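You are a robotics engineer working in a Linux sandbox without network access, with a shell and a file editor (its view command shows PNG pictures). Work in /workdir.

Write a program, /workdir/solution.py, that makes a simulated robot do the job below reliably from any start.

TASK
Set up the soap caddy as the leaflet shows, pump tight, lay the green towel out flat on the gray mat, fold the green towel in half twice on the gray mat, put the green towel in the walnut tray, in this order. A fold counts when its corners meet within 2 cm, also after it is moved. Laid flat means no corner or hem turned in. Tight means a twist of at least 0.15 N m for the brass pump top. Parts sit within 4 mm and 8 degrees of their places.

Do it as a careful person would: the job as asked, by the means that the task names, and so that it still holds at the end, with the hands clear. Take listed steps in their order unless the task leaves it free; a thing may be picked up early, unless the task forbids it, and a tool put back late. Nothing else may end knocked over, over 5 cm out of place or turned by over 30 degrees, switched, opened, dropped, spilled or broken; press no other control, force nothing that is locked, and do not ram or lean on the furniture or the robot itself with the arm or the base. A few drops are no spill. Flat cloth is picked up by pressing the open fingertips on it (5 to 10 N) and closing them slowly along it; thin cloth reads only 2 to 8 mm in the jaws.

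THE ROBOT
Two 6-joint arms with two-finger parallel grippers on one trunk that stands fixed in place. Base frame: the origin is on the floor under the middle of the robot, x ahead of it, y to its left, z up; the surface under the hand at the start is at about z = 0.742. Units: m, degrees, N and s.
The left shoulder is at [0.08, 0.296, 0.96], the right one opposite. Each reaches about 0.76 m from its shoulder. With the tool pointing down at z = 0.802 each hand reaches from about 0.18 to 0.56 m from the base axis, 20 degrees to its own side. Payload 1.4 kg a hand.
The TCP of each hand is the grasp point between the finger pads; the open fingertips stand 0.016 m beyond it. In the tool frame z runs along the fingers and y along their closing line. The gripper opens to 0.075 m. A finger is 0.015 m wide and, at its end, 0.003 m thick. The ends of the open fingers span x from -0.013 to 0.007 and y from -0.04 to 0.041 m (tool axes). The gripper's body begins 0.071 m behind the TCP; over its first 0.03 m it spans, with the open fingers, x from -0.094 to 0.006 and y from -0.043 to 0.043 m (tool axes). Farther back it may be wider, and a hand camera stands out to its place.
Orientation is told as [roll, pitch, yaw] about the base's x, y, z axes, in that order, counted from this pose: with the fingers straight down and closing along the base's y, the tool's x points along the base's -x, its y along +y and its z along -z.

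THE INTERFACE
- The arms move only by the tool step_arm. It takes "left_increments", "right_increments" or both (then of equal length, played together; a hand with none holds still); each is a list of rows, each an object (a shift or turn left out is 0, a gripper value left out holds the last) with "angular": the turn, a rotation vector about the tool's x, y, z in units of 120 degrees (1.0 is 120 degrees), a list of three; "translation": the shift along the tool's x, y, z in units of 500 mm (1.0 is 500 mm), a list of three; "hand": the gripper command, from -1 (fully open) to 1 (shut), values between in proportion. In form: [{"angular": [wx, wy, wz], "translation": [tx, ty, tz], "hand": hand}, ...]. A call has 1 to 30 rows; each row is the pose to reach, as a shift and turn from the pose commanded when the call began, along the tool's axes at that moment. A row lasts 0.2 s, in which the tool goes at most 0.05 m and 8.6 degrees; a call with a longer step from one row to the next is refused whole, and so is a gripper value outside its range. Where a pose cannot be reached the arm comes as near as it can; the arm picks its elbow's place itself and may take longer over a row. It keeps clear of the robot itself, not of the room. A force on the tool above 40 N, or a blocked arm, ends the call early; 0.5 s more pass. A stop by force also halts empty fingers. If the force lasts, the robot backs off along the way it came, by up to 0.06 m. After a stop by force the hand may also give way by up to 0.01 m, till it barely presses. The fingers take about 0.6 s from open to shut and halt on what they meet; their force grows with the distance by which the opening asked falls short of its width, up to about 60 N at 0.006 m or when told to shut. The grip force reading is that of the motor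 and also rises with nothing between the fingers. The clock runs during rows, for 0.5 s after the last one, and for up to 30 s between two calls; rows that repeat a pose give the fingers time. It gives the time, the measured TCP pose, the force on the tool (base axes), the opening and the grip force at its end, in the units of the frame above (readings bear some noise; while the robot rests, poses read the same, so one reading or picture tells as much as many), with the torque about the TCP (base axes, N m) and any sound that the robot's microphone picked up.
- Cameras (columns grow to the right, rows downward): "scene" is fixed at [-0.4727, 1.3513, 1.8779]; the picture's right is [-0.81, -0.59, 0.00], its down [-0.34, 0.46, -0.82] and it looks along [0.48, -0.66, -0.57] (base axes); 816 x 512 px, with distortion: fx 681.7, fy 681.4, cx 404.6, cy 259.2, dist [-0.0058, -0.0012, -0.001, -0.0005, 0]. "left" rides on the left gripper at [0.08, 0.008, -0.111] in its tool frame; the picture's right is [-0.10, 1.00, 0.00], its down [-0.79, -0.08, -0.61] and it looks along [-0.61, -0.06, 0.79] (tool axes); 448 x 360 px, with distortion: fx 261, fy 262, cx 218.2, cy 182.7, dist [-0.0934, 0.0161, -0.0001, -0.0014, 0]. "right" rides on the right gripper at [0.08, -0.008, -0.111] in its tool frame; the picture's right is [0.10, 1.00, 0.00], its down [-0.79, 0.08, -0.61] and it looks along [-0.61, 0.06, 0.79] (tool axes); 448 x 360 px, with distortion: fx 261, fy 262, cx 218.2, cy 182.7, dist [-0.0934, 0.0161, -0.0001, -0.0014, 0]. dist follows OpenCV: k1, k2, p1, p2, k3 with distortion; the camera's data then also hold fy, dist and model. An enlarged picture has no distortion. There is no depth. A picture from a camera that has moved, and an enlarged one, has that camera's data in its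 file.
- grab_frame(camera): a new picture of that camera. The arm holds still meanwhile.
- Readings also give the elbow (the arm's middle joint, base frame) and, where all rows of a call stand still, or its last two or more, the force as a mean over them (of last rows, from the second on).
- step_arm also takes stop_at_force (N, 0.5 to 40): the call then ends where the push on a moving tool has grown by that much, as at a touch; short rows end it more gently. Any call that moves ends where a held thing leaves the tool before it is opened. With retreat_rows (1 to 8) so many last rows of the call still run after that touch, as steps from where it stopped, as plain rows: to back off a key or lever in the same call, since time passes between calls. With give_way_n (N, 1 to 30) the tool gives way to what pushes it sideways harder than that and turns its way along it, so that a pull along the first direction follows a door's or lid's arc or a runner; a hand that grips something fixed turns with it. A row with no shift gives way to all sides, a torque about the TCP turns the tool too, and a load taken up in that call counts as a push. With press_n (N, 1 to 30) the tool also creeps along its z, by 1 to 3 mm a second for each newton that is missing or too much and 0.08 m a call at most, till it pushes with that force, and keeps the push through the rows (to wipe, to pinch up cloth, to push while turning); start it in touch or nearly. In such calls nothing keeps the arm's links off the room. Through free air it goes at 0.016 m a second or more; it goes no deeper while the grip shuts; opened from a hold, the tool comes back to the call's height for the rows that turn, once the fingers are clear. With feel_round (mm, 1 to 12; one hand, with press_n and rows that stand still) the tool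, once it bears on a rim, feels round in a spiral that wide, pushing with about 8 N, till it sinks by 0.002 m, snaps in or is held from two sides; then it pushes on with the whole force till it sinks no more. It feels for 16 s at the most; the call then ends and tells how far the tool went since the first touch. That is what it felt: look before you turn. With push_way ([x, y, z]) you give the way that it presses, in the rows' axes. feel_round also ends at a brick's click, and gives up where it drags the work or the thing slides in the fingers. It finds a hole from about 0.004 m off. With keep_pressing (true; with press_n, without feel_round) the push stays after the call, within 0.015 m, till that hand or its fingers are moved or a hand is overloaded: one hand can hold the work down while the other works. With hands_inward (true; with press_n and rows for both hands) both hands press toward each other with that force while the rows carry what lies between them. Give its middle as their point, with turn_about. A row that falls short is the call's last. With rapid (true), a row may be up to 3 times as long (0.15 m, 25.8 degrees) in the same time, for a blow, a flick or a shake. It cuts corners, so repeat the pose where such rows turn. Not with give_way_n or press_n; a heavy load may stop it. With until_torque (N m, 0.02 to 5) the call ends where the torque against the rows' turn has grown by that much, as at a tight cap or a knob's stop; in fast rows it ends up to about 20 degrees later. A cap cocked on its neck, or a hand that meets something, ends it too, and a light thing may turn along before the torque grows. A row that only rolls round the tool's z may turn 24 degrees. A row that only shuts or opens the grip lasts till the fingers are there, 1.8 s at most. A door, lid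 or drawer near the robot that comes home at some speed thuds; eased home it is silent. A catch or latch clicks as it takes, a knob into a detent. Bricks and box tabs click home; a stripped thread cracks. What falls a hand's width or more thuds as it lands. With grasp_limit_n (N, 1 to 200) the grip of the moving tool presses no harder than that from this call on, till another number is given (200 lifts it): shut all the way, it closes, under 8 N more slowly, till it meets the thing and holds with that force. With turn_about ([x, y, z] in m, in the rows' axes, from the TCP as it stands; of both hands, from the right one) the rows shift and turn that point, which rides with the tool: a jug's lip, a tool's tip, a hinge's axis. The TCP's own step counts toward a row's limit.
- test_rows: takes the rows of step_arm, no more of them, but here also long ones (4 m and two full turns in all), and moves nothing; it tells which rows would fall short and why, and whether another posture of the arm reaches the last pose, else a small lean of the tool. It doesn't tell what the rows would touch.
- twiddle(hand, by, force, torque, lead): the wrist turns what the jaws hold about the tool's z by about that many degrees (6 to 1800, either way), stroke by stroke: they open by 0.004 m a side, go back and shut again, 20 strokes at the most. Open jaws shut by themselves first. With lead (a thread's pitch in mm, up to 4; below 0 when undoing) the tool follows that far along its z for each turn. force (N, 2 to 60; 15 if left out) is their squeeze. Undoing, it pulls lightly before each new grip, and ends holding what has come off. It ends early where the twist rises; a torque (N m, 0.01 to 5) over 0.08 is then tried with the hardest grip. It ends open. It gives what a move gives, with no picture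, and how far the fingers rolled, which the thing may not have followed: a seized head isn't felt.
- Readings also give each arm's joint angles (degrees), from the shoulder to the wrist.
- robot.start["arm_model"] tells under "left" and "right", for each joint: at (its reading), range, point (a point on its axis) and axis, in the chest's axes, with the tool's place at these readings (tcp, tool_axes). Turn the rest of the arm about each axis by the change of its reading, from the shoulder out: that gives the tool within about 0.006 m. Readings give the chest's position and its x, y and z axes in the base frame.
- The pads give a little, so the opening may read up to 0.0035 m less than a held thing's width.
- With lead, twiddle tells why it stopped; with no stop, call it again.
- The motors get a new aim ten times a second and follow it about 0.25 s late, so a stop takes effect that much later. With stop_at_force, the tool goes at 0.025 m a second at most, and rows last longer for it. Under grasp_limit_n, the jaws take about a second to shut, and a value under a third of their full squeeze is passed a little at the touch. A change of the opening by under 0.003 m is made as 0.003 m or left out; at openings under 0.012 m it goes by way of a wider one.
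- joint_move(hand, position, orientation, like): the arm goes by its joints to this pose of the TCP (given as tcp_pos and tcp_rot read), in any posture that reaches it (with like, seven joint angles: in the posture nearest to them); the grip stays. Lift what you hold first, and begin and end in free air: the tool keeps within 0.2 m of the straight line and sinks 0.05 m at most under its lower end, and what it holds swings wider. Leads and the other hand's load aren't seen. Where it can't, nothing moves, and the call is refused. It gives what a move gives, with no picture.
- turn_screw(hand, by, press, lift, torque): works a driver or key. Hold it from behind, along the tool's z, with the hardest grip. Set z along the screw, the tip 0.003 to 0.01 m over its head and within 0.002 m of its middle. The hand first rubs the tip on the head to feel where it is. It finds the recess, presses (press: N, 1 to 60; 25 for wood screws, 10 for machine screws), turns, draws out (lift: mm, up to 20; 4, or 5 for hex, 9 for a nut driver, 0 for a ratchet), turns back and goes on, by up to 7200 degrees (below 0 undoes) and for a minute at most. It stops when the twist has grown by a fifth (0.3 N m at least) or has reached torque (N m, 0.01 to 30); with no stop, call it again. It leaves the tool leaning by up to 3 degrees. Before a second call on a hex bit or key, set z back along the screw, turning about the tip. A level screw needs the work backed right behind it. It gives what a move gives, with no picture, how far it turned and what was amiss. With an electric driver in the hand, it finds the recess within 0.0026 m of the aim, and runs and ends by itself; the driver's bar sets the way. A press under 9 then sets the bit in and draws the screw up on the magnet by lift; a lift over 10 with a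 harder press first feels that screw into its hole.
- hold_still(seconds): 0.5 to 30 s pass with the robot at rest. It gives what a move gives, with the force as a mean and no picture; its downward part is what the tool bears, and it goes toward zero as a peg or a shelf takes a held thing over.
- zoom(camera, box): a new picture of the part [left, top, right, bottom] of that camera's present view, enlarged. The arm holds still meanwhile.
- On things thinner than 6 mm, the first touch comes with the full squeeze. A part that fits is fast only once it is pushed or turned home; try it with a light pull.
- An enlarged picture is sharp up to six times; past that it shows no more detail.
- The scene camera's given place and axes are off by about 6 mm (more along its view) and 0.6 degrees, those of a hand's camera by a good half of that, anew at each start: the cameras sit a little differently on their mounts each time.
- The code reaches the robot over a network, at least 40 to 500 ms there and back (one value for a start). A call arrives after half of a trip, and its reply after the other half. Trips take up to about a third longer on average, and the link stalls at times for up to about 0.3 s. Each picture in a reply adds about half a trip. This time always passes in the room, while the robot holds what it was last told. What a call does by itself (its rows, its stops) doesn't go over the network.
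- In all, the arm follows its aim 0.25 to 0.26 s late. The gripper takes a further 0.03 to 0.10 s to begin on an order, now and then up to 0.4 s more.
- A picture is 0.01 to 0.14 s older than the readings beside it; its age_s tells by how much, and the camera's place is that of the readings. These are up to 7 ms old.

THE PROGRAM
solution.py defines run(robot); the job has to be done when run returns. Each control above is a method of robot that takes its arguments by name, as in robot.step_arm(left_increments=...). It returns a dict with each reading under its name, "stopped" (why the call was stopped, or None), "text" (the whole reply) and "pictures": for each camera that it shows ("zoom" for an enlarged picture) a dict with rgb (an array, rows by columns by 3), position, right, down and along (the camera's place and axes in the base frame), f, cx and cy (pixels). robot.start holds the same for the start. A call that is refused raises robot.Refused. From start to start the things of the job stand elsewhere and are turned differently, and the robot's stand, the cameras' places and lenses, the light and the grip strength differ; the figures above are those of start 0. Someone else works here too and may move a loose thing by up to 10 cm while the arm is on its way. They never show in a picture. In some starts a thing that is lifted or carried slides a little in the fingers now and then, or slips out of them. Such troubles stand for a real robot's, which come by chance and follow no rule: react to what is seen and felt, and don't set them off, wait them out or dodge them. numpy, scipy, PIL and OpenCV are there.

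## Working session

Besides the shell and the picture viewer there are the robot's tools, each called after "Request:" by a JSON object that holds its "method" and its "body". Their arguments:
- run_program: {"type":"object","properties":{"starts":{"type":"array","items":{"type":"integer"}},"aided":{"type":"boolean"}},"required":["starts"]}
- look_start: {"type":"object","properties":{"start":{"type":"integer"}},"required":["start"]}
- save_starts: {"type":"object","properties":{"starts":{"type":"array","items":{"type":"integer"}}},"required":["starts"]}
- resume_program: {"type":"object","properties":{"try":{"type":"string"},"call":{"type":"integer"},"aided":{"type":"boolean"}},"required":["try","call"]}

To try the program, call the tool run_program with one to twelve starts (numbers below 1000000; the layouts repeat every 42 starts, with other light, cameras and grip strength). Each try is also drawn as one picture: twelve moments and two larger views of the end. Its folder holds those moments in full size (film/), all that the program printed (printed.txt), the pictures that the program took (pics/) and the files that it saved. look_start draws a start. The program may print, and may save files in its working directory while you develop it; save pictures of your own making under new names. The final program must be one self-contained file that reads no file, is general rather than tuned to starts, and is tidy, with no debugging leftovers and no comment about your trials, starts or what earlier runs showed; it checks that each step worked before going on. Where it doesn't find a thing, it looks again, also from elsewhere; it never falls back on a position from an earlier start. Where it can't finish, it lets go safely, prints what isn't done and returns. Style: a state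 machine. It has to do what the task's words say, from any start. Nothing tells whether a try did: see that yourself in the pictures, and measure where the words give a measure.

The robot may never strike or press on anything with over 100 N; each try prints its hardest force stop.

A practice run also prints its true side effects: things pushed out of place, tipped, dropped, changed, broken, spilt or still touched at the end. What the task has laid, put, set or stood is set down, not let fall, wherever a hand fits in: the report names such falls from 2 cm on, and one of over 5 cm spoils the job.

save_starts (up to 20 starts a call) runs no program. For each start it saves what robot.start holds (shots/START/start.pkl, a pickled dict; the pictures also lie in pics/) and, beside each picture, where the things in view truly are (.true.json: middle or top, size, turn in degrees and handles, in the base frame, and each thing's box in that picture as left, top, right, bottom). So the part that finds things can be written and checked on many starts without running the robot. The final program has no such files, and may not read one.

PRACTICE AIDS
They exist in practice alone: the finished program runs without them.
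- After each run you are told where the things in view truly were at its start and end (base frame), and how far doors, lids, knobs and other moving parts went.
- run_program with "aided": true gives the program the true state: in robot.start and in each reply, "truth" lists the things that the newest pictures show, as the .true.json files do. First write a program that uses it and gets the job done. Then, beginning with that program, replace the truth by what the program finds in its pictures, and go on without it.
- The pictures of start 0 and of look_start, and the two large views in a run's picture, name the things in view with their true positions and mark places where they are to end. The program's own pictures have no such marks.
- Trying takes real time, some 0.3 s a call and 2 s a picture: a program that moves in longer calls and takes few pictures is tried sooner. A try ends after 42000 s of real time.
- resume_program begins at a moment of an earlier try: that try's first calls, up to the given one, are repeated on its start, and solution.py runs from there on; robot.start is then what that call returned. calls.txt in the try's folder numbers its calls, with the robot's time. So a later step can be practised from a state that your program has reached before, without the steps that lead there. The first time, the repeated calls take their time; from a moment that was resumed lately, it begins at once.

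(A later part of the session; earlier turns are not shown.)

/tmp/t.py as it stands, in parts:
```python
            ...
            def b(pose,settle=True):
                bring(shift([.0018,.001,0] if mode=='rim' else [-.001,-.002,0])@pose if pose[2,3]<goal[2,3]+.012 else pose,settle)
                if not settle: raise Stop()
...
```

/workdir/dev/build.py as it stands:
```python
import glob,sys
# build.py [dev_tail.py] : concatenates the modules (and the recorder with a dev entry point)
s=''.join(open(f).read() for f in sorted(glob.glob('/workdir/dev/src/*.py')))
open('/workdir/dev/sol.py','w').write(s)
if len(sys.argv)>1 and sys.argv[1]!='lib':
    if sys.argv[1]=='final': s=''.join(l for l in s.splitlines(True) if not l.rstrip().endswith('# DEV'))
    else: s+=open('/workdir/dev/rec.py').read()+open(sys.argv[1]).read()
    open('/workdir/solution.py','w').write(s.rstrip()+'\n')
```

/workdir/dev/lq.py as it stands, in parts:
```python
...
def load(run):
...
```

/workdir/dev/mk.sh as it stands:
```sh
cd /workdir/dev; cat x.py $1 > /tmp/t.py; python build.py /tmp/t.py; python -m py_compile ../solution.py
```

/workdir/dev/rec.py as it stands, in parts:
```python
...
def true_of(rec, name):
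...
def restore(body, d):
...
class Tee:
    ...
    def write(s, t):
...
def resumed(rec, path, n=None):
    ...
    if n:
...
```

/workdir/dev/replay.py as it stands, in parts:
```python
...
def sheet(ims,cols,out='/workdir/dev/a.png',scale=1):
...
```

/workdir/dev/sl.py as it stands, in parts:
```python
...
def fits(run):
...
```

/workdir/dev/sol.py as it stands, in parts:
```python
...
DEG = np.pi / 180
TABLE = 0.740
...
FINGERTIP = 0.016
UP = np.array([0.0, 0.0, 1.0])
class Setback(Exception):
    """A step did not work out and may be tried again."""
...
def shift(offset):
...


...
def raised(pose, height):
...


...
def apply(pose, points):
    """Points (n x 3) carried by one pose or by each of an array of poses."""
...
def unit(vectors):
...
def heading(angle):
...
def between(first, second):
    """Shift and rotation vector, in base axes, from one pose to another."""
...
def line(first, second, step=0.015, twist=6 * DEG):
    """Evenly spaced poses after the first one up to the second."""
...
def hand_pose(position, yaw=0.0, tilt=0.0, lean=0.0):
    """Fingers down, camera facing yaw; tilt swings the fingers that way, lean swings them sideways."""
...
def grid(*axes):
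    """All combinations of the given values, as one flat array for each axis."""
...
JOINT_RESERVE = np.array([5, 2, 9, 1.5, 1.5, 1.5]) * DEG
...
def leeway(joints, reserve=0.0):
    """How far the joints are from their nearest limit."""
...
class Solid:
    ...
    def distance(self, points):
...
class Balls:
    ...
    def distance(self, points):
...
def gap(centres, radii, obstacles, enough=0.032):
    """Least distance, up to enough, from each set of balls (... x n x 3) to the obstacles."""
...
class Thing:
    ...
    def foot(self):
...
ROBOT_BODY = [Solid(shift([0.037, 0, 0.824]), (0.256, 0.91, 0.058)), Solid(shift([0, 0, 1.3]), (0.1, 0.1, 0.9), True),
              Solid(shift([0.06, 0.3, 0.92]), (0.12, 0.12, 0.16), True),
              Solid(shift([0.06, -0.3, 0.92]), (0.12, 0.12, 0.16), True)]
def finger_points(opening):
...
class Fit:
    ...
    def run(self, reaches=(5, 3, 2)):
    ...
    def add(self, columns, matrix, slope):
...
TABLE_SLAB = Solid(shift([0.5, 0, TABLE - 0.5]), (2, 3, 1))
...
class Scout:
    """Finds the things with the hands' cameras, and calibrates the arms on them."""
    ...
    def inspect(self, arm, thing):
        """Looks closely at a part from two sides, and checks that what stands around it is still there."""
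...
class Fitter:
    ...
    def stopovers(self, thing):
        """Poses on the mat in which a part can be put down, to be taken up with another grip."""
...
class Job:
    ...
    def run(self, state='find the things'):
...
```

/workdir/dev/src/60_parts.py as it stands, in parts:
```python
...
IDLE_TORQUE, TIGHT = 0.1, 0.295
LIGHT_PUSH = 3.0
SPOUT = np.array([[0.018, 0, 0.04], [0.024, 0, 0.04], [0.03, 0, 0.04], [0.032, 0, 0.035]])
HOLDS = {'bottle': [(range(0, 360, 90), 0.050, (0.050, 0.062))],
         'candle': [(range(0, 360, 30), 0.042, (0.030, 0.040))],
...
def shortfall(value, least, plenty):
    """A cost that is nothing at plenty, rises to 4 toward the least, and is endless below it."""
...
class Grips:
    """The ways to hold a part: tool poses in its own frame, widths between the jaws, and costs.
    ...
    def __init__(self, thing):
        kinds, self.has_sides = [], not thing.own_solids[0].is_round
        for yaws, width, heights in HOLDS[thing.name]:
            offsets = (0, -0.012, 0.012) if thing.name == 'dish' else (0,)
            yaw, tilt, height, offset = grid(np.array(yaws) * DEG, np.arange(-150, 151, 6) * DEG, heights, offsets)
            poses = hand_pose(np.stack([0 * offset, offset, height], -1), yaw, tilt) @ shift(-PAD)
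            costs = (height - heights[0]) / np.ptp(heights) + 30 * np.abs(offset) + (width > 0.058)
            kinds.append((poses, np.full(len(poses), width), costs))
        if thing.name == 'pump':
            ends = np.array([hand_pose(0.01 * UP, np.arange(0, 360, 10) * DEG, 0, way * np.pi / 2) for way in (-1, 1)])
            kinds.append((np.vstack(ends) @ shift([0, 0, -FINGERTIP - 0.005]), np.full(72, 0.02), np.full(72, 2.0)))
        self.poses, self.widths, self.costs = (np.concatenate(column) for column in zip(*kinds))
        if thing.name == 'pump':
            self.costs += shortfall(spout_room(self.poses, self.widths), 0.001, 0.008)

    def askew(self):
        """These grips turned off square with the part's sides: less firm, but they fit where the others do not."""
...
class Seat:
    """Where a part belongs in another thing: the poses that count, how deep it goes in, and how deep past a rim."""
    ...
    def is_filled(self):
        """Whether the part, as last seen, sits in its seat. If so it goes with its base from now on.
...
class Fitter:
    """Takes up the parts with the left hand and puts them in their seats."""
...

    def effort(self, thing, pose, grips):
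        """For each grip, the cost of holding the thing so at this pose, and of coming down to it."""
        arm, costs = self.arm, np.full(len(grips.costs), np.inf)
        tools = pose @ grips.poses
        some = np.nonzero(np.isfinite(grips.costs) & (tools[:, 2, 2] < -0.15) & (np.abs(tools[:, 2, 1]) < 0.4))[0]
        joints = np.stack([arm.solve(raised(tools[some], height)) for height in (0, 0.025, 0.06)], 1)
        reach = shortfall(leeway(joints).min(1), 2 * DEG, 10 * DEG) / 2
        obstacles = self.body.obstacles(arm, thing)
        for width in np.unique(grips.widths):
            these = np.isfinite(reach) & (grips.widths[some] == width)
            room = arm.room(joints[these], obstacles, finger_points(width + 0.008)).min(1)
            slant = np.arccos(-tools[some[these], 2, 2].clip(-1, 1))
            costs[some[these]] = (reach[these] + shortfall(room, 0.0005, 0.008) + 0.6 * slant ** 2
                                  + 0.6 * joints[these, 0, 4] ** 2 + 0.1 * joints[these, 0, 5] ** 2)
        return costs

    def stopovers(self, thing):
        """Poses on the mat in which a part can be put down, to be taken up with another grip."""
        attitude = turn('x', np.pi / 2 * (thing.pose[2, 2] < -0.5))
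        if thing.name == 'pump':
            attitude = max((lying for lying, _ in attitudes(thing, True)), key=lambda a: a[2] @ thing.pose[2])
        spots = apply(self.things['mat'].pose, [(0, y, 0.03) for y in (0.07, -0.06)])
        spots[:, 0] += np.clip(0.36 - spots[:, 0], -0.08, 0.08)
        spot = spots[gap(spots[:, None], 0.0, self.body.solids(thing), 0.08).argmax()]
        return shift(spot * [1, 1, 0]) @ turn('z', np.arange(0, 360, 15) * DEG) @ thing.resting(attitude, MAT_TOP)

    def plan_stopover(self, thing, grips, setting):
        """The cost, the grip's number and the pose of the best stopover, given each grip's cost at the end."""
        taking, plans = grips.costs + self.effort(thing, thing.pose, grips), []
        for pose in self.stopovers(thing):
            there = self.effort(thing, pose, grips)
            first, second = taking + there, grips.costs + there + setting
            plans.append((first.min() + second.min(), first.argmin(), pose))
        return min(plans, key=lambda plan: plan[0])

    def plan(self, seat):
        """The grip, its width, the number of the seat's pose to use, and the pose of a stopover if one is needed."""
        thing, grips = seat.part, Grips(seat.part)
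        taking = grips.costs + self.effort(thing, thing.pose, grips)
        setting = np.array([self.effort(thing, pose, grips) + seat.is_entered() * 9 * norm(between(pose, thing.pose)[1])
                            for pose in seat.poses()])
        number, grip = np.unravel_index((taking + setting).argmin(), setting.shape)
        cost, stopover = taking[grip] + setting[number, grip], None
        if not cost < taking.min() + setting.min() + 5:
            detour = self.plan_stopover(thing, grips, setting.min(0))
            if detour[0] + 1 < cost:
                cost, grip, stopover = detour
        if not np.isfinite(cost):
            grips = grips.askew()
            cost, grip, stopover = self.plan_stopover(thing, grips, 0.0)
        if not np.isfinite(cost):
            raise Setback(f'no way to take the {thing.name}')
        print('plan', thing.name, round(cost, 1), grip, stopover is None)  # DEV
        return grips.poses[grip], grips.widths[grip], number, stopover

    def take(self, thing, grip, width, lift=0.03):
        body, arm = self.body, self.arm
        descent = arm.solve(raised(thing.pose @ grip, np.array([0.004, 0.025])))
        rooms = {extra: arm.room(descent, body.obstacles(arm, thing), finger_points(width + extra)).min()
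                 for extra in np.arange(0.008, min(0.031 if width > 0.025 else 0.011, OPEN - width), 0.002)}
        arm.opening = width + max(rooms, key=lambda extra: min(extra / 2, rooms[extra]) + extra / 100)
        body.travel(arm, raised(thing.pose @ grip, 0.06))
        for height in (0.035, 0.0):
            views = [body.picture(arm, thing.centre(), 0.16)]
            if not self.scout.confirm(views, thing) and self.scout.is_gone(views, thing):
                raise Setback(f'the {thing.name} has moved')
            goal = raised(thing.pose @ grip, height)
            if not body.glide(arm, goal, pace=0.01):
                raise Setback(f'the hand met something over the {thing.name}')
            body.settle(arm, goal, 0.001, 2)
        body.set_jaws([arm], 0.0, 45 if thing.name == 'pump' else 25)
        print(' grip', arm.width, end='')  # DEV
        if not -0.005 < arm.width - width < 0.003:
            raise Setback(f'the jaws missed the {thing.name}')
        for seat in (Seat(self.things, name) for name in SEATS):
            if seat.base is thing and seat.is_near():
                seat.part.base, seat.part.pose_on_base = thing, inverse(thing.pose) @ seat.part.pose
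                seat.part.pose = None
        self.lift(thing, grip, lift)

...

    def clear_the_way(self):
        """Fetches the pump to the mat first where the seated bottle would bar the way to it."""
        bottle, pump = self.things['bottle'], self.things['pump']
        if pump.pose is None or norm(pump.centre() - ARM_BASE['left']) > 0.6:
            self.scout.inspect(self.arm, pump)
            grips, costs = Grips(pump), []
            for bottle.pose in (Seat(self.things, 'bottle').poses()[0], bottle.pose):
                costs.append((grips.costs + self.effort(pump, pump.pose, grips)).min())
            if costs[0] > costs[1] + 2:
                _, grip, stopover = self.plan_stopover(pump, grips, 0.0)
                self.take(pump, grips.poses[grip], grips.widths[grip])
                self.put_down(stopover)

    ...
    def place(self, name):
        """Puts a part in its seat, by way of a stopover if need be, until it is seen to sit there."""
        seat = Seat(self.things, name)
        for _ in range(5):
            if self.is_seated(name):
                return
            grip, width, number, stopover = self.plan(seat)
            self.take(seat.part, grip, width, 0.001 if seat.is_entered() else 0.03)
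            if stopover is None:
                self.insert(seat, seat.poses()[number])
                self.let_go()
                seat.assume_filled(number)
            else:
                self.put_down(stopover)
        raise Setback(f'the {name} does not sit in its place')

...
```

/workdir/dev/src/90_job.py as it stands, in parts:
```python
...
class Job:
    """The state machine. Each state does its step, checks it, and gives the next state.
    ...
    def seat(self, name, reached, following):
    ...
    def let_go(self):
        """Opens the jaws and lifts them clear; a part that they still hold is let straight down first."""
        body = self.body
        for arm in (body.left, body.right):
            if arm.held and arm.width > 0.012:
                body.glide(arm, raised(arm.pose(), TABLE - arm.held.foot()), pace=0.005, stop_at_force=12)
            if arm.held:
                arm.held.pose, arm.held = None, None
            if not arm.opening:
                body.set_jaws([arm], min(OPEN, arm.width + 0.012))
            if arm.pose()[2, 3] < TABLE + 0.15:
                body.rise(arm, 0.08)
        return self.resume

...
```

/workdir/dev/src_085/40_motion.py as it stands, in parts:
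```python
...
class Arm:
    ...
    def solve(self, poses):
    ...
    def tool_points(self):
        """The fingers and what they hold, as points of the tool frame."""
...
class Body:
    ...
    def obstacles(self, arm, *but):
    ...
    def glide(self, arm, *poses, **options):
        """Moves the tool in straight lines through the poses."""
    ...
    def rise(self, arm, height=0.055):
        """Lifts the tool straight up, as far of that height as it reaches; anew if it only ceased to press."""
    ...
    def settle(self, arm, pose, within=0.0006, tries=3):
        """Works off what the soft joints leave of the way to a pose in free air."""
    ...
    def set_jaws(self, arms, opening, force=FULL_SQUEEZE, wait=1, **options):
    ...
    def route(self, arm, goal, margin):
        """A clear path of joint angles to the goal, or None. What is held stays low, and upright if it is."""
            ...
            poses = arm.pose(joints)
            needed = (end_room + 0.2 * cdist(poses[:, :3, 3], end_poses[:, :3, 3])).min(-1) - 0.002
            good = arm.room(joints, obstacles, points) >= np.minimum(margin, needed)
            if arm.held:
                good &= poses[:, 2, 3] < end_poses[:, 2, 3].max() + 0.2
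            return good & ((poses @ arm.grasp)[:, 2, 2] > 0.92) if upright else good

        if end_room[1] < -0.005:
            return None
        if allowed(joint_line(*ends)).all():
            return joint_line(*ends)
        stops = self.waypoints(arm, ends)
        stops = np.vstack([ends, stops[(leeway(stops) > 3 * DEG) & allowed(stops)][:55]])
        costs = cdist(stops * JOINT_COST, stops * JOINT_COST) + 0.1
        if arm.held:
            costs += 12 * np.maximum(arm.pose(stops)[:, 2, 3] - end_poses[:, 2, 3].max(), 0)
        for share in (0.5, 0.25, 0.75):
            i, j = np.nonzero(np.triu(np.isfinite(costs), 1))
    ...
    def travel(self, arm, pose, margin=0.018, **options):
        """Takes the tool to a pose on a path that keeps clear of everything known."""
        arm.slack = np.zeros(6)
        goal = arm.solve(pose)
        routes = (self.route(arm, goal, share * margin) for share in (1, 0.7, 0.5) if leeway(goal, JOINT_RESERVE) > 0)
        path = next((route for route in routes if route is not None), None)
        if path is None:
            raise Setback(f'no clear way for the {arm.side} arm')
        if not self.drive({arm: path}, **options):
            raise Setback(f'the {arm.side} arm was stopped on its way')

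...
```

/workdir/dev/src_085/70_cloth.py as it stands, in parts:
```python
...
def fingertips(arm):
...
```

```bash
cd /workdir/dev; cp -r src src_087; python - <<'E'
def sub(f,a,b):
    s=open(f).read(); assert s.count(a)==1,(f,a); open(f,'w').write(s.replace(a,b))
P='src/60_parts.py'
sub('src/40_motion.py','''        routes = (self.route(arm, goal, share * margin) for share in (1, 0.7, 0.5) if leeway(goal, JOINT_RESERVE) > 0)
''','''        margins = np.repeat([1, 0.7, 0.5], 6) * margin if leeway(goal, JOINT_RESERVE) > 0 else ()
        routes = (self.route(arm, goal, least) for least in margins)
''')
sub(P,'''        """The grip, its width, the number of the seat's pose to use, and the pose of a stopover if one is needed."""
''','''        """The grip, its width, the number of the seat's pose and the pose of any stopover; None if no grip fits."""
''')
sub(P,'''            raise Setback(f'no way to take the {thing.name}')
''','''            return None
''')
sub(P,'''    def take(self, thing, grip, width, lift=0.03):''','''    def plan_push(self, thing, skin, way):
        """The cost and the tool poses, from above to the end, of a push on a part with the shut fingertips."""
        arm, centre, side = self.arm, thing.centre(), np.cross(UP, way)
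        aside, yaw, tilt = grid((0, -0.014, 0.014), np.arange(0, 360, 30) * DEG, np.arange(-30, 46, 15) * DEG)
        in_line = np.abs((skin - centre) @ side - aside[:, None]) < 0.005
        behind = np.where(in_line, (centre - skin) @ way, 0).max(1)
        contacts = centre + aside[:, None] * side - behind[:, None] * way + (thing.foot() + 0.006 - centre[2]) * UP
        steps = np.outer([-0.012, -0.012, -0.012, PUSH / 2, PUSH], way) + np.outer([0.06, 0.025, 0, 0, 0], UP)
        poses = shift(steps) @ (hand_pose(contacts, yaw, tilt) @ shift(-FINGERTIP * UP))[:, None]
        joints, tips, costs = arm.solve(poses), finger_points(0.0), np.full(len(poses), np.inf)
        some = (leeway(joints).min(1) > 2 * DEG) & (behind > 0)
        room = np.minimum(arm.room(joints[some, :3], self.body.obstacles(arm), tips).min(1),
                          arm.room(joints[some, 3:], self.body.obstacles(arm, thing), tips).min(1))
        costs[some] = shortfall(room, 0.002, 0.008) + 50 * np.abs(aside[some]) + tilt[some] ** 2
        return costs.min(), poses[costs.argmin()]

    def push_clear(self, thing):
        """Pushes a part that no grip fits a short way along the table, if it can to where one does."""
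        body, arm, grips, plans = self.body, self.arm, Grips(thing), [(np.inf, None, None)]
        skin, solids = np.vstack([solid.skin() for solid in thing.solids()]), body.solids(thing) + ROBOT_BODY
        for way in heading(np.arange(0, 360, 15) * DEG):
            gaps = gap(skin + np.linspace(0, PUSH, 4)[:, None, None] * way, 0.0, solids)
            if gaps.min() > min(gaps[0], 0) - 0.003:
                pose, (cost, course) = shift(PUSH * way) @ thing.pose, self.plan_push(thing, skin, way)
                cost += min(12, (grips.costs + self.effort(thing, pose, grips)).min())
                plans.append((cost - way @ unit(self.things['mat'].centre() - thing.centre()), course, pose))
        cost, course, pose = min(plans, key=lambda plan: plan[0])
        if not np.isfinite(cost):
            raise Setback(f'no way to take the {thing.name}')
        print('push', thing.name, round(cost, 1), between(thing.pose, pose)[0] * 1e3)  # DEV
        body.set_jaws([arm], 0.0, 10)
        body.travel(arm, course[0])
        for tool in course[[1, 2, 4]]:
            if not body.glide(arm, tool, pace=0.005):
                raise Setback(f'the hand met something beside the {thing.name}')
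            body.settle(arm, tool, 0.001, 2)
        thing.pose = pose
        body.glide(arm, course[3], pace=0.01)
        body.rise(arm)

    def take(self, thing, grip, width, lift=0.03):''')
sub(P,'''LIGHT_PUSH = 3.0
''','''LIGHT_PUSH = 3.0
PUSH = 0.028
''')
s=open(P).read().replace('LIGHT_PUSH','LIGHT_FORCE')
import re
open(P,'w').write(re.sub(r'\bPUSH\b','SHOVE',s))
sub(P,'''            grip, width, number, stopover = self.plan(seat)
''','''            plan = self.plan(seat)
            if plan is None:
                self.push_clear(seat.part)
                continue
            grip, width, number, stopover = plan
''')
sub(P,'''    def clear_the_way(self):''','''    def let_down(self):
        """Lowers the held part straight down: as far as the way is known to be free, and on till it bears."""
        body, arm = self.body, self.arm
        lowest = raised(arm.pose(), TABLE - arm.held.foot())
        poses = line(arm.pose(), lowest, 0.002)
        free = np.append(arm.room(arm.solve(poses), body.obstacles(arm), arm.tool_points()) > 0, False).argmin()
        if not free or body.glide(arm, poses[free - 1], pace=0.005, stop_at_force=30):
            body.glide(arm, lowest, pace=0.005, stop_at_force=12)

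    def clear_the_way(self):''')
sub('src/90_job.py','''                body.glide(arm, raised(arm.pose(), TABLE - arm.held.foot()), pace=0.005, stop_at_force=12)
''','''                self.fitter.let_down()
''')
E
python build.py; grep -n "\.held" src/70_cloth.py src/80_towel.py | head; cat > pc.py <<'E'
from replay import *
cases=[('pump',('/workdir/runs/087_start495','169',None))]+[(f.split('_')[1],pickle.load(open(f,'rb'))) for f in sorted(glob.glob('/tmp/mc_*.pkl'))]
for name,(d,n,pose) in cases:
    job=Job(SimpleNamespace(start=pickle.load(open('/workdir/shots/0/start.pkl','rb')))); b=job.body; restore(b,pickle.load(open(d+'/cp_%s.pkl'%n,'rb')))
    t=b.things[name]
    if pose is not None: t.pose=pose
    print(t.centre()*1e3,(t.centre()-b.things['caddy'].centre())[:2]*1e3,end=' '); t0=time.time()
    try: job.fitter.push_clear(t)
    except Setback as e: print(e)
    except AttributeError as e: assert 'step_arm' in str(e)
print(time.time()-t0)
E
python pc.py
```

```text
[580.1 496.6 754.8] [ 77.5 186.5] no way to take the pump
[402.5 368.8 749. ] [-96.9  58.2] push dish 1.2 [-27.   -7.2   0. ]
[215.1 380.8 749. ] [-134.7  123.4] push dish 11.8 [-14.  -24.2   0. ]
[223.1 317.1 749. ] [-127.2    7.6] push dish 16.7 [-27.    7.2   0. ]
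[254.4 375.1 749. ] [-97.   64.9] push dish 2.5 [ 0. 28.  0.]
[302.3 353.6 749. ] [-97.8  42.8] no way to take the dish
[647.5 531.4 755.6] [200.2  70.7] no way to take the pump
[617.  455.4 755.6] [164.7  97.3] push pump 5.6 [ 0. 28.  0.]
[695.9 513.2 755.6] [244.9 154.1] no way to take the pump
[479.1 571.2 755.6] [128. 162.] push pump 3.8 [-7.2 27.   0. ]
[558.5 432.8 755.6] [106.2  74.7] push pump 2.2 [ 14.  -24.2   0. ]
[598.4 416.7 755.6] [147.4  57.6] push pump 4.3 [ -7.2 -27.    0. ]
[651.5 406.4 755.6] [149.3  94.9] no way to take the pump
[186.9 290.4 751. ] [-164.5  -19.7] push soap 6.0 [  7.2 -27.    0. ]
0.9169802665710449
```

```bash
cd /workdir/dev; cat > pc2.py <<'E'
from replay import *
cases=[('pump',('/workdir/runs/087_start495','169',None))]+[(f.split('_')[1],pickle.load(open(f,'rb'))) for f in sorted(glob.glob('/tmp/mc_*.pkl'))]
ims=[]
for name,(d,n,pose) in [cases[k] for k in (0,5,6,8,12)]:
    job=Job(SimpleNamespace(start=pickle.load(open('/workdir/shots/0/start.pkl','rb')))); b=job.body; restore(b,pickle.load(open(d+'/cp_%s.pkl'%n,'rb')))
    t=b.things[name]; arm=b.left
    if pose is not None: t.pose=pose
    g=Grips(t); tools=t.pose@g.poses; J=np.stack([arm.solve(raised(tools,h)) for h in (0,.025,.06)],1)
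    for w in np.unique(g.widths):
        ok=(g.widths==w)&np.isfinite(g.costs)&(tools[:,2,2]<-.15)&(abs(tools[:,2,1])<.4); n0=ok.sum(); ok&=leeway(J).min(1)>2*DEG
        print(name,w,n0,ok.sum(),ok.any() and (arm.room(J[ok],b.obstacles(arm,t),finger_points(w+.008)).min(1).max()*1e3).round(1),list(b.unseen))
    X,Y=np.meshgrid(np.arange(130,-130,-1)*1e-3,np.arange(130,-130,-1)*1e-3,indexing='ij'); im=np.zeros((260,260,3),np.uint8)
    for z in np.arange(.002,.1,.004):
        P=np.stack([X,Y,0*X],-1)+t.centre()*[1,1,0]+(TABLE+z)*UP
        for s in b.solids(t)+ROBOT_BODY: im[s.distance(P)<0]=80+z*1700
        for s in t.solids(): im[s.distance(P)<0]=(0,200,255)
    ims.append(im)
sheet(ims,5)
E
python pc2.py
```

```text
pump 0.02 29 1 -70.8 ['right']
pump 0.03 299 43 -2.4 ['right']
dish 0.056 486 343 -4.8 ['right']
pump 0.02 27 5 -24.5 ['right']
pump 0.03 281 0 False ['right']
pump 0.02 27 0 False ['right']
pump 0.03 281 40 -11.2 ['right']
pump 0.02 27 0 False ['right']
pump 0.03 281 25 -22.6 ['right']
```

View /workdir/dev/a.png

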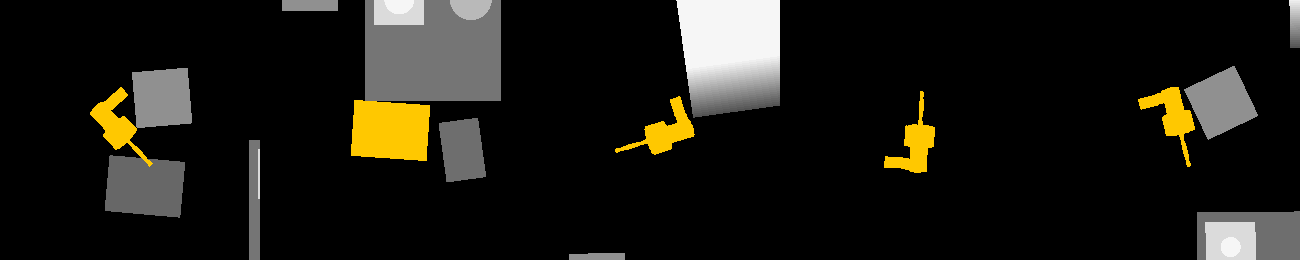

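```bash
cd /workdir/dev; python - <<'E'
def sub(f,a,b):
    s=open(f).read(); assert s.count(a)==1,(f,a); open(f,'w').write(s.replace(a,b))
P='src/60_parts.py'
sub(P,'''    def effort(self, thing, pose, grips):''','''    def effort(self, thing, pose, grips, least_room=CLEAR):''')
sub(P,'shortfall(room, 0.0005, 0.008) + 0.6','shortfall(room, least_room, 0.008) + 0.6')
sub(P,'SHOVE = 0.028\n','SHOVE = 0.028\nCLEAR, BRUSHING = 0.0005, -0.003\n')
sub(P,'def plan_stopover(self, thing, grips, setting):','def plan_stopover(self, thing, grips, setting, least_room=CLEAR):')
sub(P,'taking, plans = grips.costs + self.effort(thing, thing.pose, grips), []','taking, plans = grips.costs + self.effort(thing, thing.pose, grips, least_room), []')
sub(P,'''        if not np.isfinite(cost):
            grips = grips.askew()
            cost, grip, stopover = self.plan_stopover(thing, grips, 0.0)
''','''        for least_room in (CLEAR, BRUSHING):
            if not np.isfinite(cost):
                grips = Grips(thing).askew()
                cost, grip, stopover = self.plan_stopover(thing, grips, 0.0, least_room)
''')
E
grep -n "\bCLEAR\b\|\bSHOVE =" src/*.py | cut -c1-90; cat > t_res.py <<'E'
def main(rec):
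    b=resumed(rec,'087_start495/cp_147.pkl',147)
    job=Job(rec); job.body=b; job.scout=Scout(b); job.fitter=Fitter(b,job.scout)
    Seat(b.things,'bottle').is_filled()
    job.repeated_states['seat the candle']=lambda:'withdraw'; job.GOALS=job.GOALS[:2]
    job.run('seat the bottle')
E
sh mk.sh t_res.py
```

```text
src/60_parts.py:6:SHOVE = 0.028
src/60_parts.py:7:CLEAR, BRUSHING = 0.0005, -0.003
src/60_parts.py:114:    def effort(self, thing, pose, grips, least_room=CLEAR):
src/60_parts.py:140:    def plan_stopover(self, thing, grips, setting, least_room=CLEAR):
src/60_parts.py:161:        for least_room in (CLEAR, BRUSHING):
```

Request:
{"method": "resume_program", "body": {"try": "087_start495", "call": 147, "aided": true}}

```text
start 495: the program ran to its end; ended at 354 s after 119 calls; force stops 0; side effects: none; picture: runs/088_start495/film.png
truly, at the start (base frame, m): square soap bottle middle [0.373, 0.523, 0.785], turned -122.0 degrees; votive candle middle [0.34, 0.312, 0.765], turned -75.0 degrees; soap dish middle [0.52, 0.482, 0.749], turned -95.0 degrees; guest soap middle [0.373, 0.394, 0.751], turned 113.0 degrees; brass pump top middle [0.591, 0.488, 0.785], turned -89.0 degrees; green towel middle [0.638, -0.41, 0.762], its own corners [[0.663, -0.315, 0.743], [0.587, -0.395, 0.743], [0.534, -0.532, 0.743], [0.714, -0.346, 0.743]], 37% lying open; gray mat top [0.505, 0.005, 0.742], turned -90.0 degrees; walnut tray top [0.446, -0.383, 0.746], turned -71.0 degrees; pump stand middle [0.608, 0.465, 0.76], turned -85.0 degrees; marble soap caddy middle [0.5, 0.31, 0.751], turned -90.0 degrees; walnut tray middle [0.446, -0.383, 0.751], turned -71.0 degrees
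truly, at the end (base frame, m): square soap bottle middle [0.533, 0.344, 0.793], turned -180.0 degrees; votive candle middle [0.34, 0.312, 0.765], turned -75.0 degrees; soap dish middle [0.518, 0.482, 0.749], turned -93.0 degrees; guest soap middle [0.373, 0.394, 0.751], turned 113.0 degrees; brass pump top middle [0.575, 0.497, 0.755], turned -49.0 degrees; green towel middle [0.638, -0.41, 0.762], its own corners [[0.663, -0.315, 0.743], [0.587, -0.395, 0.743], [0.534, -0.532, 0.743], [0.714, -0.346, 0.743]], 37% lying open; gray mat top [0.505, 0.005, 0.742], turned -90.0 degrees; walnut tray top [0.446, -0.383, 0.746], turned -71.0 degrees; walnut tray middle [0.446, -0.383, 0.751], turned -71.0 degrees; marble soap caddy middle [0.5, 0.31, 0.751], turned -90.0 degrees; pump stand middle [0.609, 0.465, 0.76], turned -85.0 degrees
Not done: pump on and tight
```

```bash
cd /workdir/dev; grep -v "^==\|^caddy\|filled" ../runs/088_start495/out.txt | cut -c1-200 | head -20; cat > pc3.py <<'E'
from replay import *
import re
d='/workdir/runs/088_start495'
for n in re.findall(r'== set down call (\d+)',open(d+'/out.txt').read())[:4]:
    job=Job(SimpleNamespace(start=pickle.load(open('/workdir/shots/0/start.pkl','rb')))); b=job.body; restore(b,pickle.load(open(d+'/cp_%s.pkl'%n,'rb')))
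    t=b.things['pump']; arm=b.left; print(t.pose[:3,3]*1e3,b.things['stand'].centre()*1e3,b.things['dish'].centre()*1e3,b.things['caddy'].centre()*1e3)
    g=Grips(t).askew(); tools=t.pose@g.poses; J=np.stack([arm.solve(raised(tools,h)) for h in (0,.025,.06)],1)
    for w in np.unique(g.widths):
        ok=(g.widths==w)&np.isfinite(g.costs)&(tools[:,2,2]<-.15)&(abs(tools[:,2,1])<.4); n0=ok.sum(); ok&=leeway(J).min(1)>2*DEG
        print(w,n0,ok.sum(),ok.any() and (arm.room(J[ok],b.obstacles(arm,t),finger_points(w+.008)).min(1).max()*1e3).round(1),list(b.unseen))
E
python pc3.py
```

```text
confirm pump 0.73 0.83 [ 0.8 15.  -9.6] [ 0.4 -0.9  0.6 -7.3]
confirm pump 0.81 0.81 [-0.6  3.2  1.3] [  1.    1.9  -0.1 -12.6]
Setback in "seat the pump": no way to take the pump
lost soap
confirm pump 0.82 0.83 [-0.4 -8.3 -8.1] [-0.6  0.3 -0.1  7.2]
Setback in "seat the pump": no way to take the pump
lost soap
confirm pump 0.82 0.82 [-0.7  5.6  0.1] [ 0.3 -0.6 -0.1 -6.5]
Setback in "seat the pump": no way to take the pump
lost soap
confirm pump 0.83 0.83 [ -0.2 -16.  -13. ] [-0.5  0.7 -0.   7.6]
Setback in "seat the pump": no way to take the pump
confirm pump 0.82 0.83 [-0.3 -3.8  1. ] [ 0.6 -1.1 -0.1  3. ]
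Setback in "seat the pump": no way to take the pump
lost soap
confirm pump 0.83 0.83 [-0.4  4.   2.3] [-0.6  1.1 -0.1  3.7]
Setback in "seat the pump": no way to take the pump
confirm pump 0.82 0.81 [ -1.  -36.8 -40.2] [  1.   -1.3  -0.1 -14.8]
Setback in "seat the pump": no way to take the pump
Not done: pump on and tight
[571.4 500.6 758.7] [612.7 464.9 759.9] [524.1 482.2 748.8] [502.5 309.9 751. ]
0.02 167 3 -66.0 ['right']
0.03 1703 240 -2.8 ['right']
[570.8 500.9 758.6] [612.7 464.9 759.9] [524.1 482.2 748.8] [502.4 309.3 751.1]
0.02 163 2 -66.8 ['right']
0.03 1703 246 -1.9 ['right']
[571.  500.2 758.5] [612.7 464.9 759.9] [524.1 482.2 748.8] [502.7 310.1 751.1]
0.02 167 3 -64.0 ['right']
0.03 1745 254 -1.2 ['right']
[570.6 501.  758.5] [612.7 464.9 759.9] [524.1 482.2 748.8] [502.  309.5 751.1]
0.02 163 2 -66.5 ['right']
0.03 1703 246 -1.8 ['right']
```

```bash
cd /workdir/dev; cat > pc3.py <<'E'
from replay import *
import re
d='/workdir/runs/088_start495'
for n in re.findall(r'== set down call (\d+)',open(d+'/out.txt').read())[:3]:
    job=Job(SimpleNamespace(start=pickle.load(open('/workdir/shots/0/start.pkl','rb')))); b=job.body; restore(b,pickle.load(open(d+'/cp_%s.pkl'%n,'rb')))
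    t=b.things['pump']; arm=b.left; f=job.fitter
    g=Grips(t).askew(); e=g.costs+f.effort(t,t.pose,g,-.006)
    print(np.isfinite(e).sum())
    for k in np.argsort(e)[[0,3,8,15]]:
        tool=t.pose@g.poses[k]; j=arm.solve(tool); P=finger_points(.038)
        one=SimpleNamespace(poses=g.poses[[k]],widths=g.widths[[k]],costs=np.zeros(1))
        print(round(e[k],1),'z',tool[:3,2]*10,'y',tool[:3,1]*10,{n:round(float(arm.room(j,o,P))*1e3,1) for n,o in (('table',[TABLE_SLAB]),('stand',b.things['stand'].solids()),('dish',b.things['dish'].solids()),('bottle',b.things['bottle'].solids()))},min(f.effort(t,p,one)[0] for p in f.stopovers(t)))
E
python pc3.py
```

```text
58
3.4 z [ 4.6  0.2 -8.9] y [-7.   6.3 -3.5] {'table': 0.9, 'stand': -4.6, 'dish': -0.3, 'bottle': 28.0} inf
3.6 z [ 4.6  0.2 -8.9] y [-7.   6.3 -3.5] {'table': 0.2, 'stand': -2.8, 'dish': 3.0, 'bottle': 28.0} inf
4.0 z [ 5.7  1.8 -8. ] y [-7.   6.3 -3.5] {'table': 0.2, 'stand': -5.5, 'dish': -2.0, 'bottle': 28.0} inf
4.1 z [ 5.2  1.  -8.5] y [-7.   6.3 -3.5] {'table': -0.2, 'stand': -3.8, 'dish': 2.0, 'bottle': 28.0} inf
138
3.0 z [ 4.8 -0.  -8.8] y [-6.9  6.1 -3.8] {'table': 0.2, 'stand': -3.8, 'dish': -0.4, 'bottle': 28.0} inf
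3.2 z [ 4.8 -0.  -8.8] y [-6.9  6.1 -3.8] {'table': -0.6, 'stand': -1.9, 'dish': 2.1, 'bottle': 28.0} inf
3.6 z [ 4.3 -0.9 -9. ] y [-6.9  6.1 -3.8] {'table': 0.6, 'stand': -3.2, 'dish': 0.2, 'bottle': 28.0} inf
3.7 z [ 5.   1.1 -8.6] y [-7.   6.4 -3.2] {'table': 0.9, 'stand': -5.0, 'dish': -0.6, 'bottle': 28.0} inf
126
3.1 z [ 4.4 -0.9 -8.9] y [-6.9  6.1 -4. ] {'table': 0.3, 'stand': -3.7, 'dish': -0.6, 'bottle': 28.0} inf
3.3 z [ 5.  -0.  -8.7] y [-6.9  6.1 -4. ] {'table': -0.2, 'stand': -4.3, 'dish': -1.1, 'bottle': 28.0} inf
3.6 z [ 4.4 -0.9 -8.9] y [-6.9  6.1 -4. ] {'table': -0.4, 'stand': -1.2, 'dish': 2.8, 'bottle': 28.0} inf
3.9 z [ 6.   1.6 -7.8] y [-6.9  6.1 -4. ] {'table': -0.8, 'stand': -5.2, 'dish': -2.8, 'bottle': 28.0} inf
```

```bash
cd /workdir/dev; cat >> pc3.py <<'E'
        p=f.stopovers(t)[0]; tool=p@g.poses[k]; print('   there z %.2f y %.2f low %.1f'%(tool[2,2],tool[2,1],(apply(tool,P)[:,2].min()-TABLE)*1e3), t.pose[2,:3]*10,p[2,:3]*10)
E
python pc3.py | grep there | head -5
```

```text
   there z -0.84 y -0.48 low 0.2 [-3.2 -9.3 -1.8] [-1.9 -9.6 -1.9]
   there z -0.84 y -0.48 low -0.6 [-3.2 -9.3 -1.8] [-1.9 -9.6 -1.9]
   there z -0.77 y -0.48 low -0.5 [-3.2 -9.3 -1.8] [-1.9 -9.6 -1.9]
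   there z -0.81 y -0.48 low -1.0 [-3.2 -9.3 -1.8] [-1.9 -9.6 -1.9]
   there z -0.84 y -0.48 low 0.2 [-2.9 -9.4 -1.8] [-1.9 -9.6 -1.9]
```

```bash
cd /workdir/dev; grep -n -A4 "def resting" src/20_things.py; python - <<'E'
def sub(f,a,b):
    s=open(f).read(); assert s.count(a)==1,(f,a); open(f,'w').write(s.replace(a,b))
P='src/60_parts.py'
sub(P,'''    def stopovers(self, thing):''','''    def stopovers(self, thing, as_it_lies=False):''')
sub(P,'''        if thing.name == 'pump':
            attitude = max((lying''','''        if as_it_lies:
            attitude = shift(-thing.pose[:3, 3]) @ thing.pose
        elif thing.name == 'pump':
            attitude = max((lying''')
sub(P,'''        for pose in self.stopovers(thing):
            there = self.effort(thing, pose, grips)
''','''        for pose in self.stopovers(thing, least_room == BRUSHING):
            there = self.effort(thing, pose, grips, least_room)
''')
E
sh mk.sh t_res.py
```

```text
144:    def resting(self, attitude, floor=TABLE):
145-        """The pose in which it lies on the floor in that attitude, its middle over the origin."""
146-        middle = apply(attitude, self.middle)
147-        return shift([-middle[0], -middle[1], floor - apply(attitude, self.points)[:, 2].min()]) @ attitude
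148-
```

Request:
{"method": "resume_program", "body": {"try": "087_start495", "call": 147, "aided": true}}

```text
start 495: the program ran to its end; ended at 471 s after 242 calls; force stops 0; side effects: none; picture: runs/089_start495/film.png
truly, at the start (base frame, m): square soap bottle middle [0.373, 0.523, 0.785], turned -122.0 degrees; votive candle middle [0.34, 0.312, 0.765], turned -75.0 degrees; soap dish middle [0.52, 0.482, 0.749], turned -95.0 degrees; guest soap middle [0.373, 0.394, 0.751], turned 113.0 degrees; brass pump top middle [0.591, 0.488, 0.785], turned -89.0 degrees; green towel middle [0.638, -0.41, 0.762], its own corners [[0.663, -0.315, 0.743], [0.587, -0.395, 0.743], [0.534, -0.532, 0.743], [0.714, -0.346, 0.743]], 37% lying open; gray mat top [0.505, 0.005, 0.742], turned -90.0 degrees; walnut tray top [0.446, -0.383, 0.746], turned -71.0 degrees; pump stand middle [0.608, 0.465, 0.76], turned -85.0 degrees; marble soap caddy middle [0.5, 0.31, 0.751], turned -90.0 degrees; walnut tray middle [0.446, -0.383, 0.751], turned -71.0 degrees
truly, at the end (base frame, m): square soap bottle middle [0.533, 0.344, 0.793], turned 179.0 degrees; votive candle middle [0.34, 0.312, 0.765], turned -75.0 degrees; soap dish middle [0.518, 0.482, 0.749], turned -93.0 degrees; guest soap middle [0.373, 0.394, 0.751], turned 113.0 degrees; brass pump top middle [0.531, 0.336, 0.831], turned -102.0 degrees; green towel middle [0.638, -0.41, 0.762], its own corners [[0.663, -0.315, 0.743], [0.587, -0.395, 0.743], [0.534, -0.532, 0.743], [0.714, -0.346, 0.743]], 37% lying open; gray mat top [0.505, 0.005, 0.742], turned -90.0 degrees; walnut tray top [0.446, -0.383, 0.746], turned -71.0 degrees; marble soap caddy middle [0.5, 0.31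, 0.751], turned -90.0 degrees; walnut tray middle [0.446, -0.383, 0.751], turned -71.0 degrees; pump stand middle [0.609, 0.463, 0.76], turned -84.0 degrees
All done
```

```bash
cd /workdir/dev; grep "plan\|Setback\|push\|grip " ../runs/089_start495/out.txt | cut -c1-150; cat > t_push.py <<'E'
def main(rec):
    job=Job(rec); job.repeated_states['tighten the pump']=lambda:'seat the candle'; job.repeated_states['find the tray']=lambda:'withdraw'; job.GOALS=job.GOALS[:5]
    f=job.fitter; body=job.body; arm=body.left; plan=f.plan; take=f.take; aside=f.set_aside; push=f.push_clear; pushed=set(); lowered=set()
    def forced(seat):
        if seat.part.name in pushed: return plan(seat)
        pushed.add(seat.part.name)
    def p(thing):
        a=np.array(true_of(rec,thing.name)['centre']); push(thing); job.scout.inspect(arm,thing); g=true_of(rec,thing.name)
        print('PUSHED',thing.name,(g['centre']-a)*1e3)
    def no(): f.set_aside=aside; body.rise(arm); raise Setback('forced no way')
    def t(thing,*a):
        take(thing,*a)
        if thing.name not in lowered: lowered.add(thing.name); f.set_aside=no; raise Setback('forced')
    f.plan=forced; f.take=t; f.push_clear=p; job.TRIES=9
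    job.run()
E
sh mk.sh t_push.py
```

```text
plan pump 6.1 15955 False
 grip 0.0289 H 0.46 [-0.4 -0.1  3.2] H 0.52 [-0.3  0.3  2.1] r3confirm pump 0.72 0.73 [-1.7 -3.5 -6. ] [  1.4  -1.2  -0.3 -13.9]
plan pump 1.9 696 False
 grip 0.0289 H 0.71 [-0.1 -0.   9.1]   [206] stopped in row 1 (left hand): the held thing left the tool; the commanded pose is now the measured one
Setback in "seat the pump": the pump slipped out of the jaws
plan pump 1.7 2532 False
 grip 0.0286 H 0.67 [-0.2 -0.4 -1.4] H 0.67 [-0.1  0.1  0.6] r6confirm pump 0.76 0.74 [-0.2  2.1 16.4] [ 3.2 -1.1 -0.1  1.5]
plan pump 1.4 2524 True
 grip 0.0289 H 0.61 [-1.6 -1.3 -2.1] B 0.27 1 H 0.56 [ 0.5  1.  20.6] r28 r7 B 0.5 6 H 0.52 [-0.2  0.3  6.9] r6 r3 down [1.7 0.3 2.6]
```

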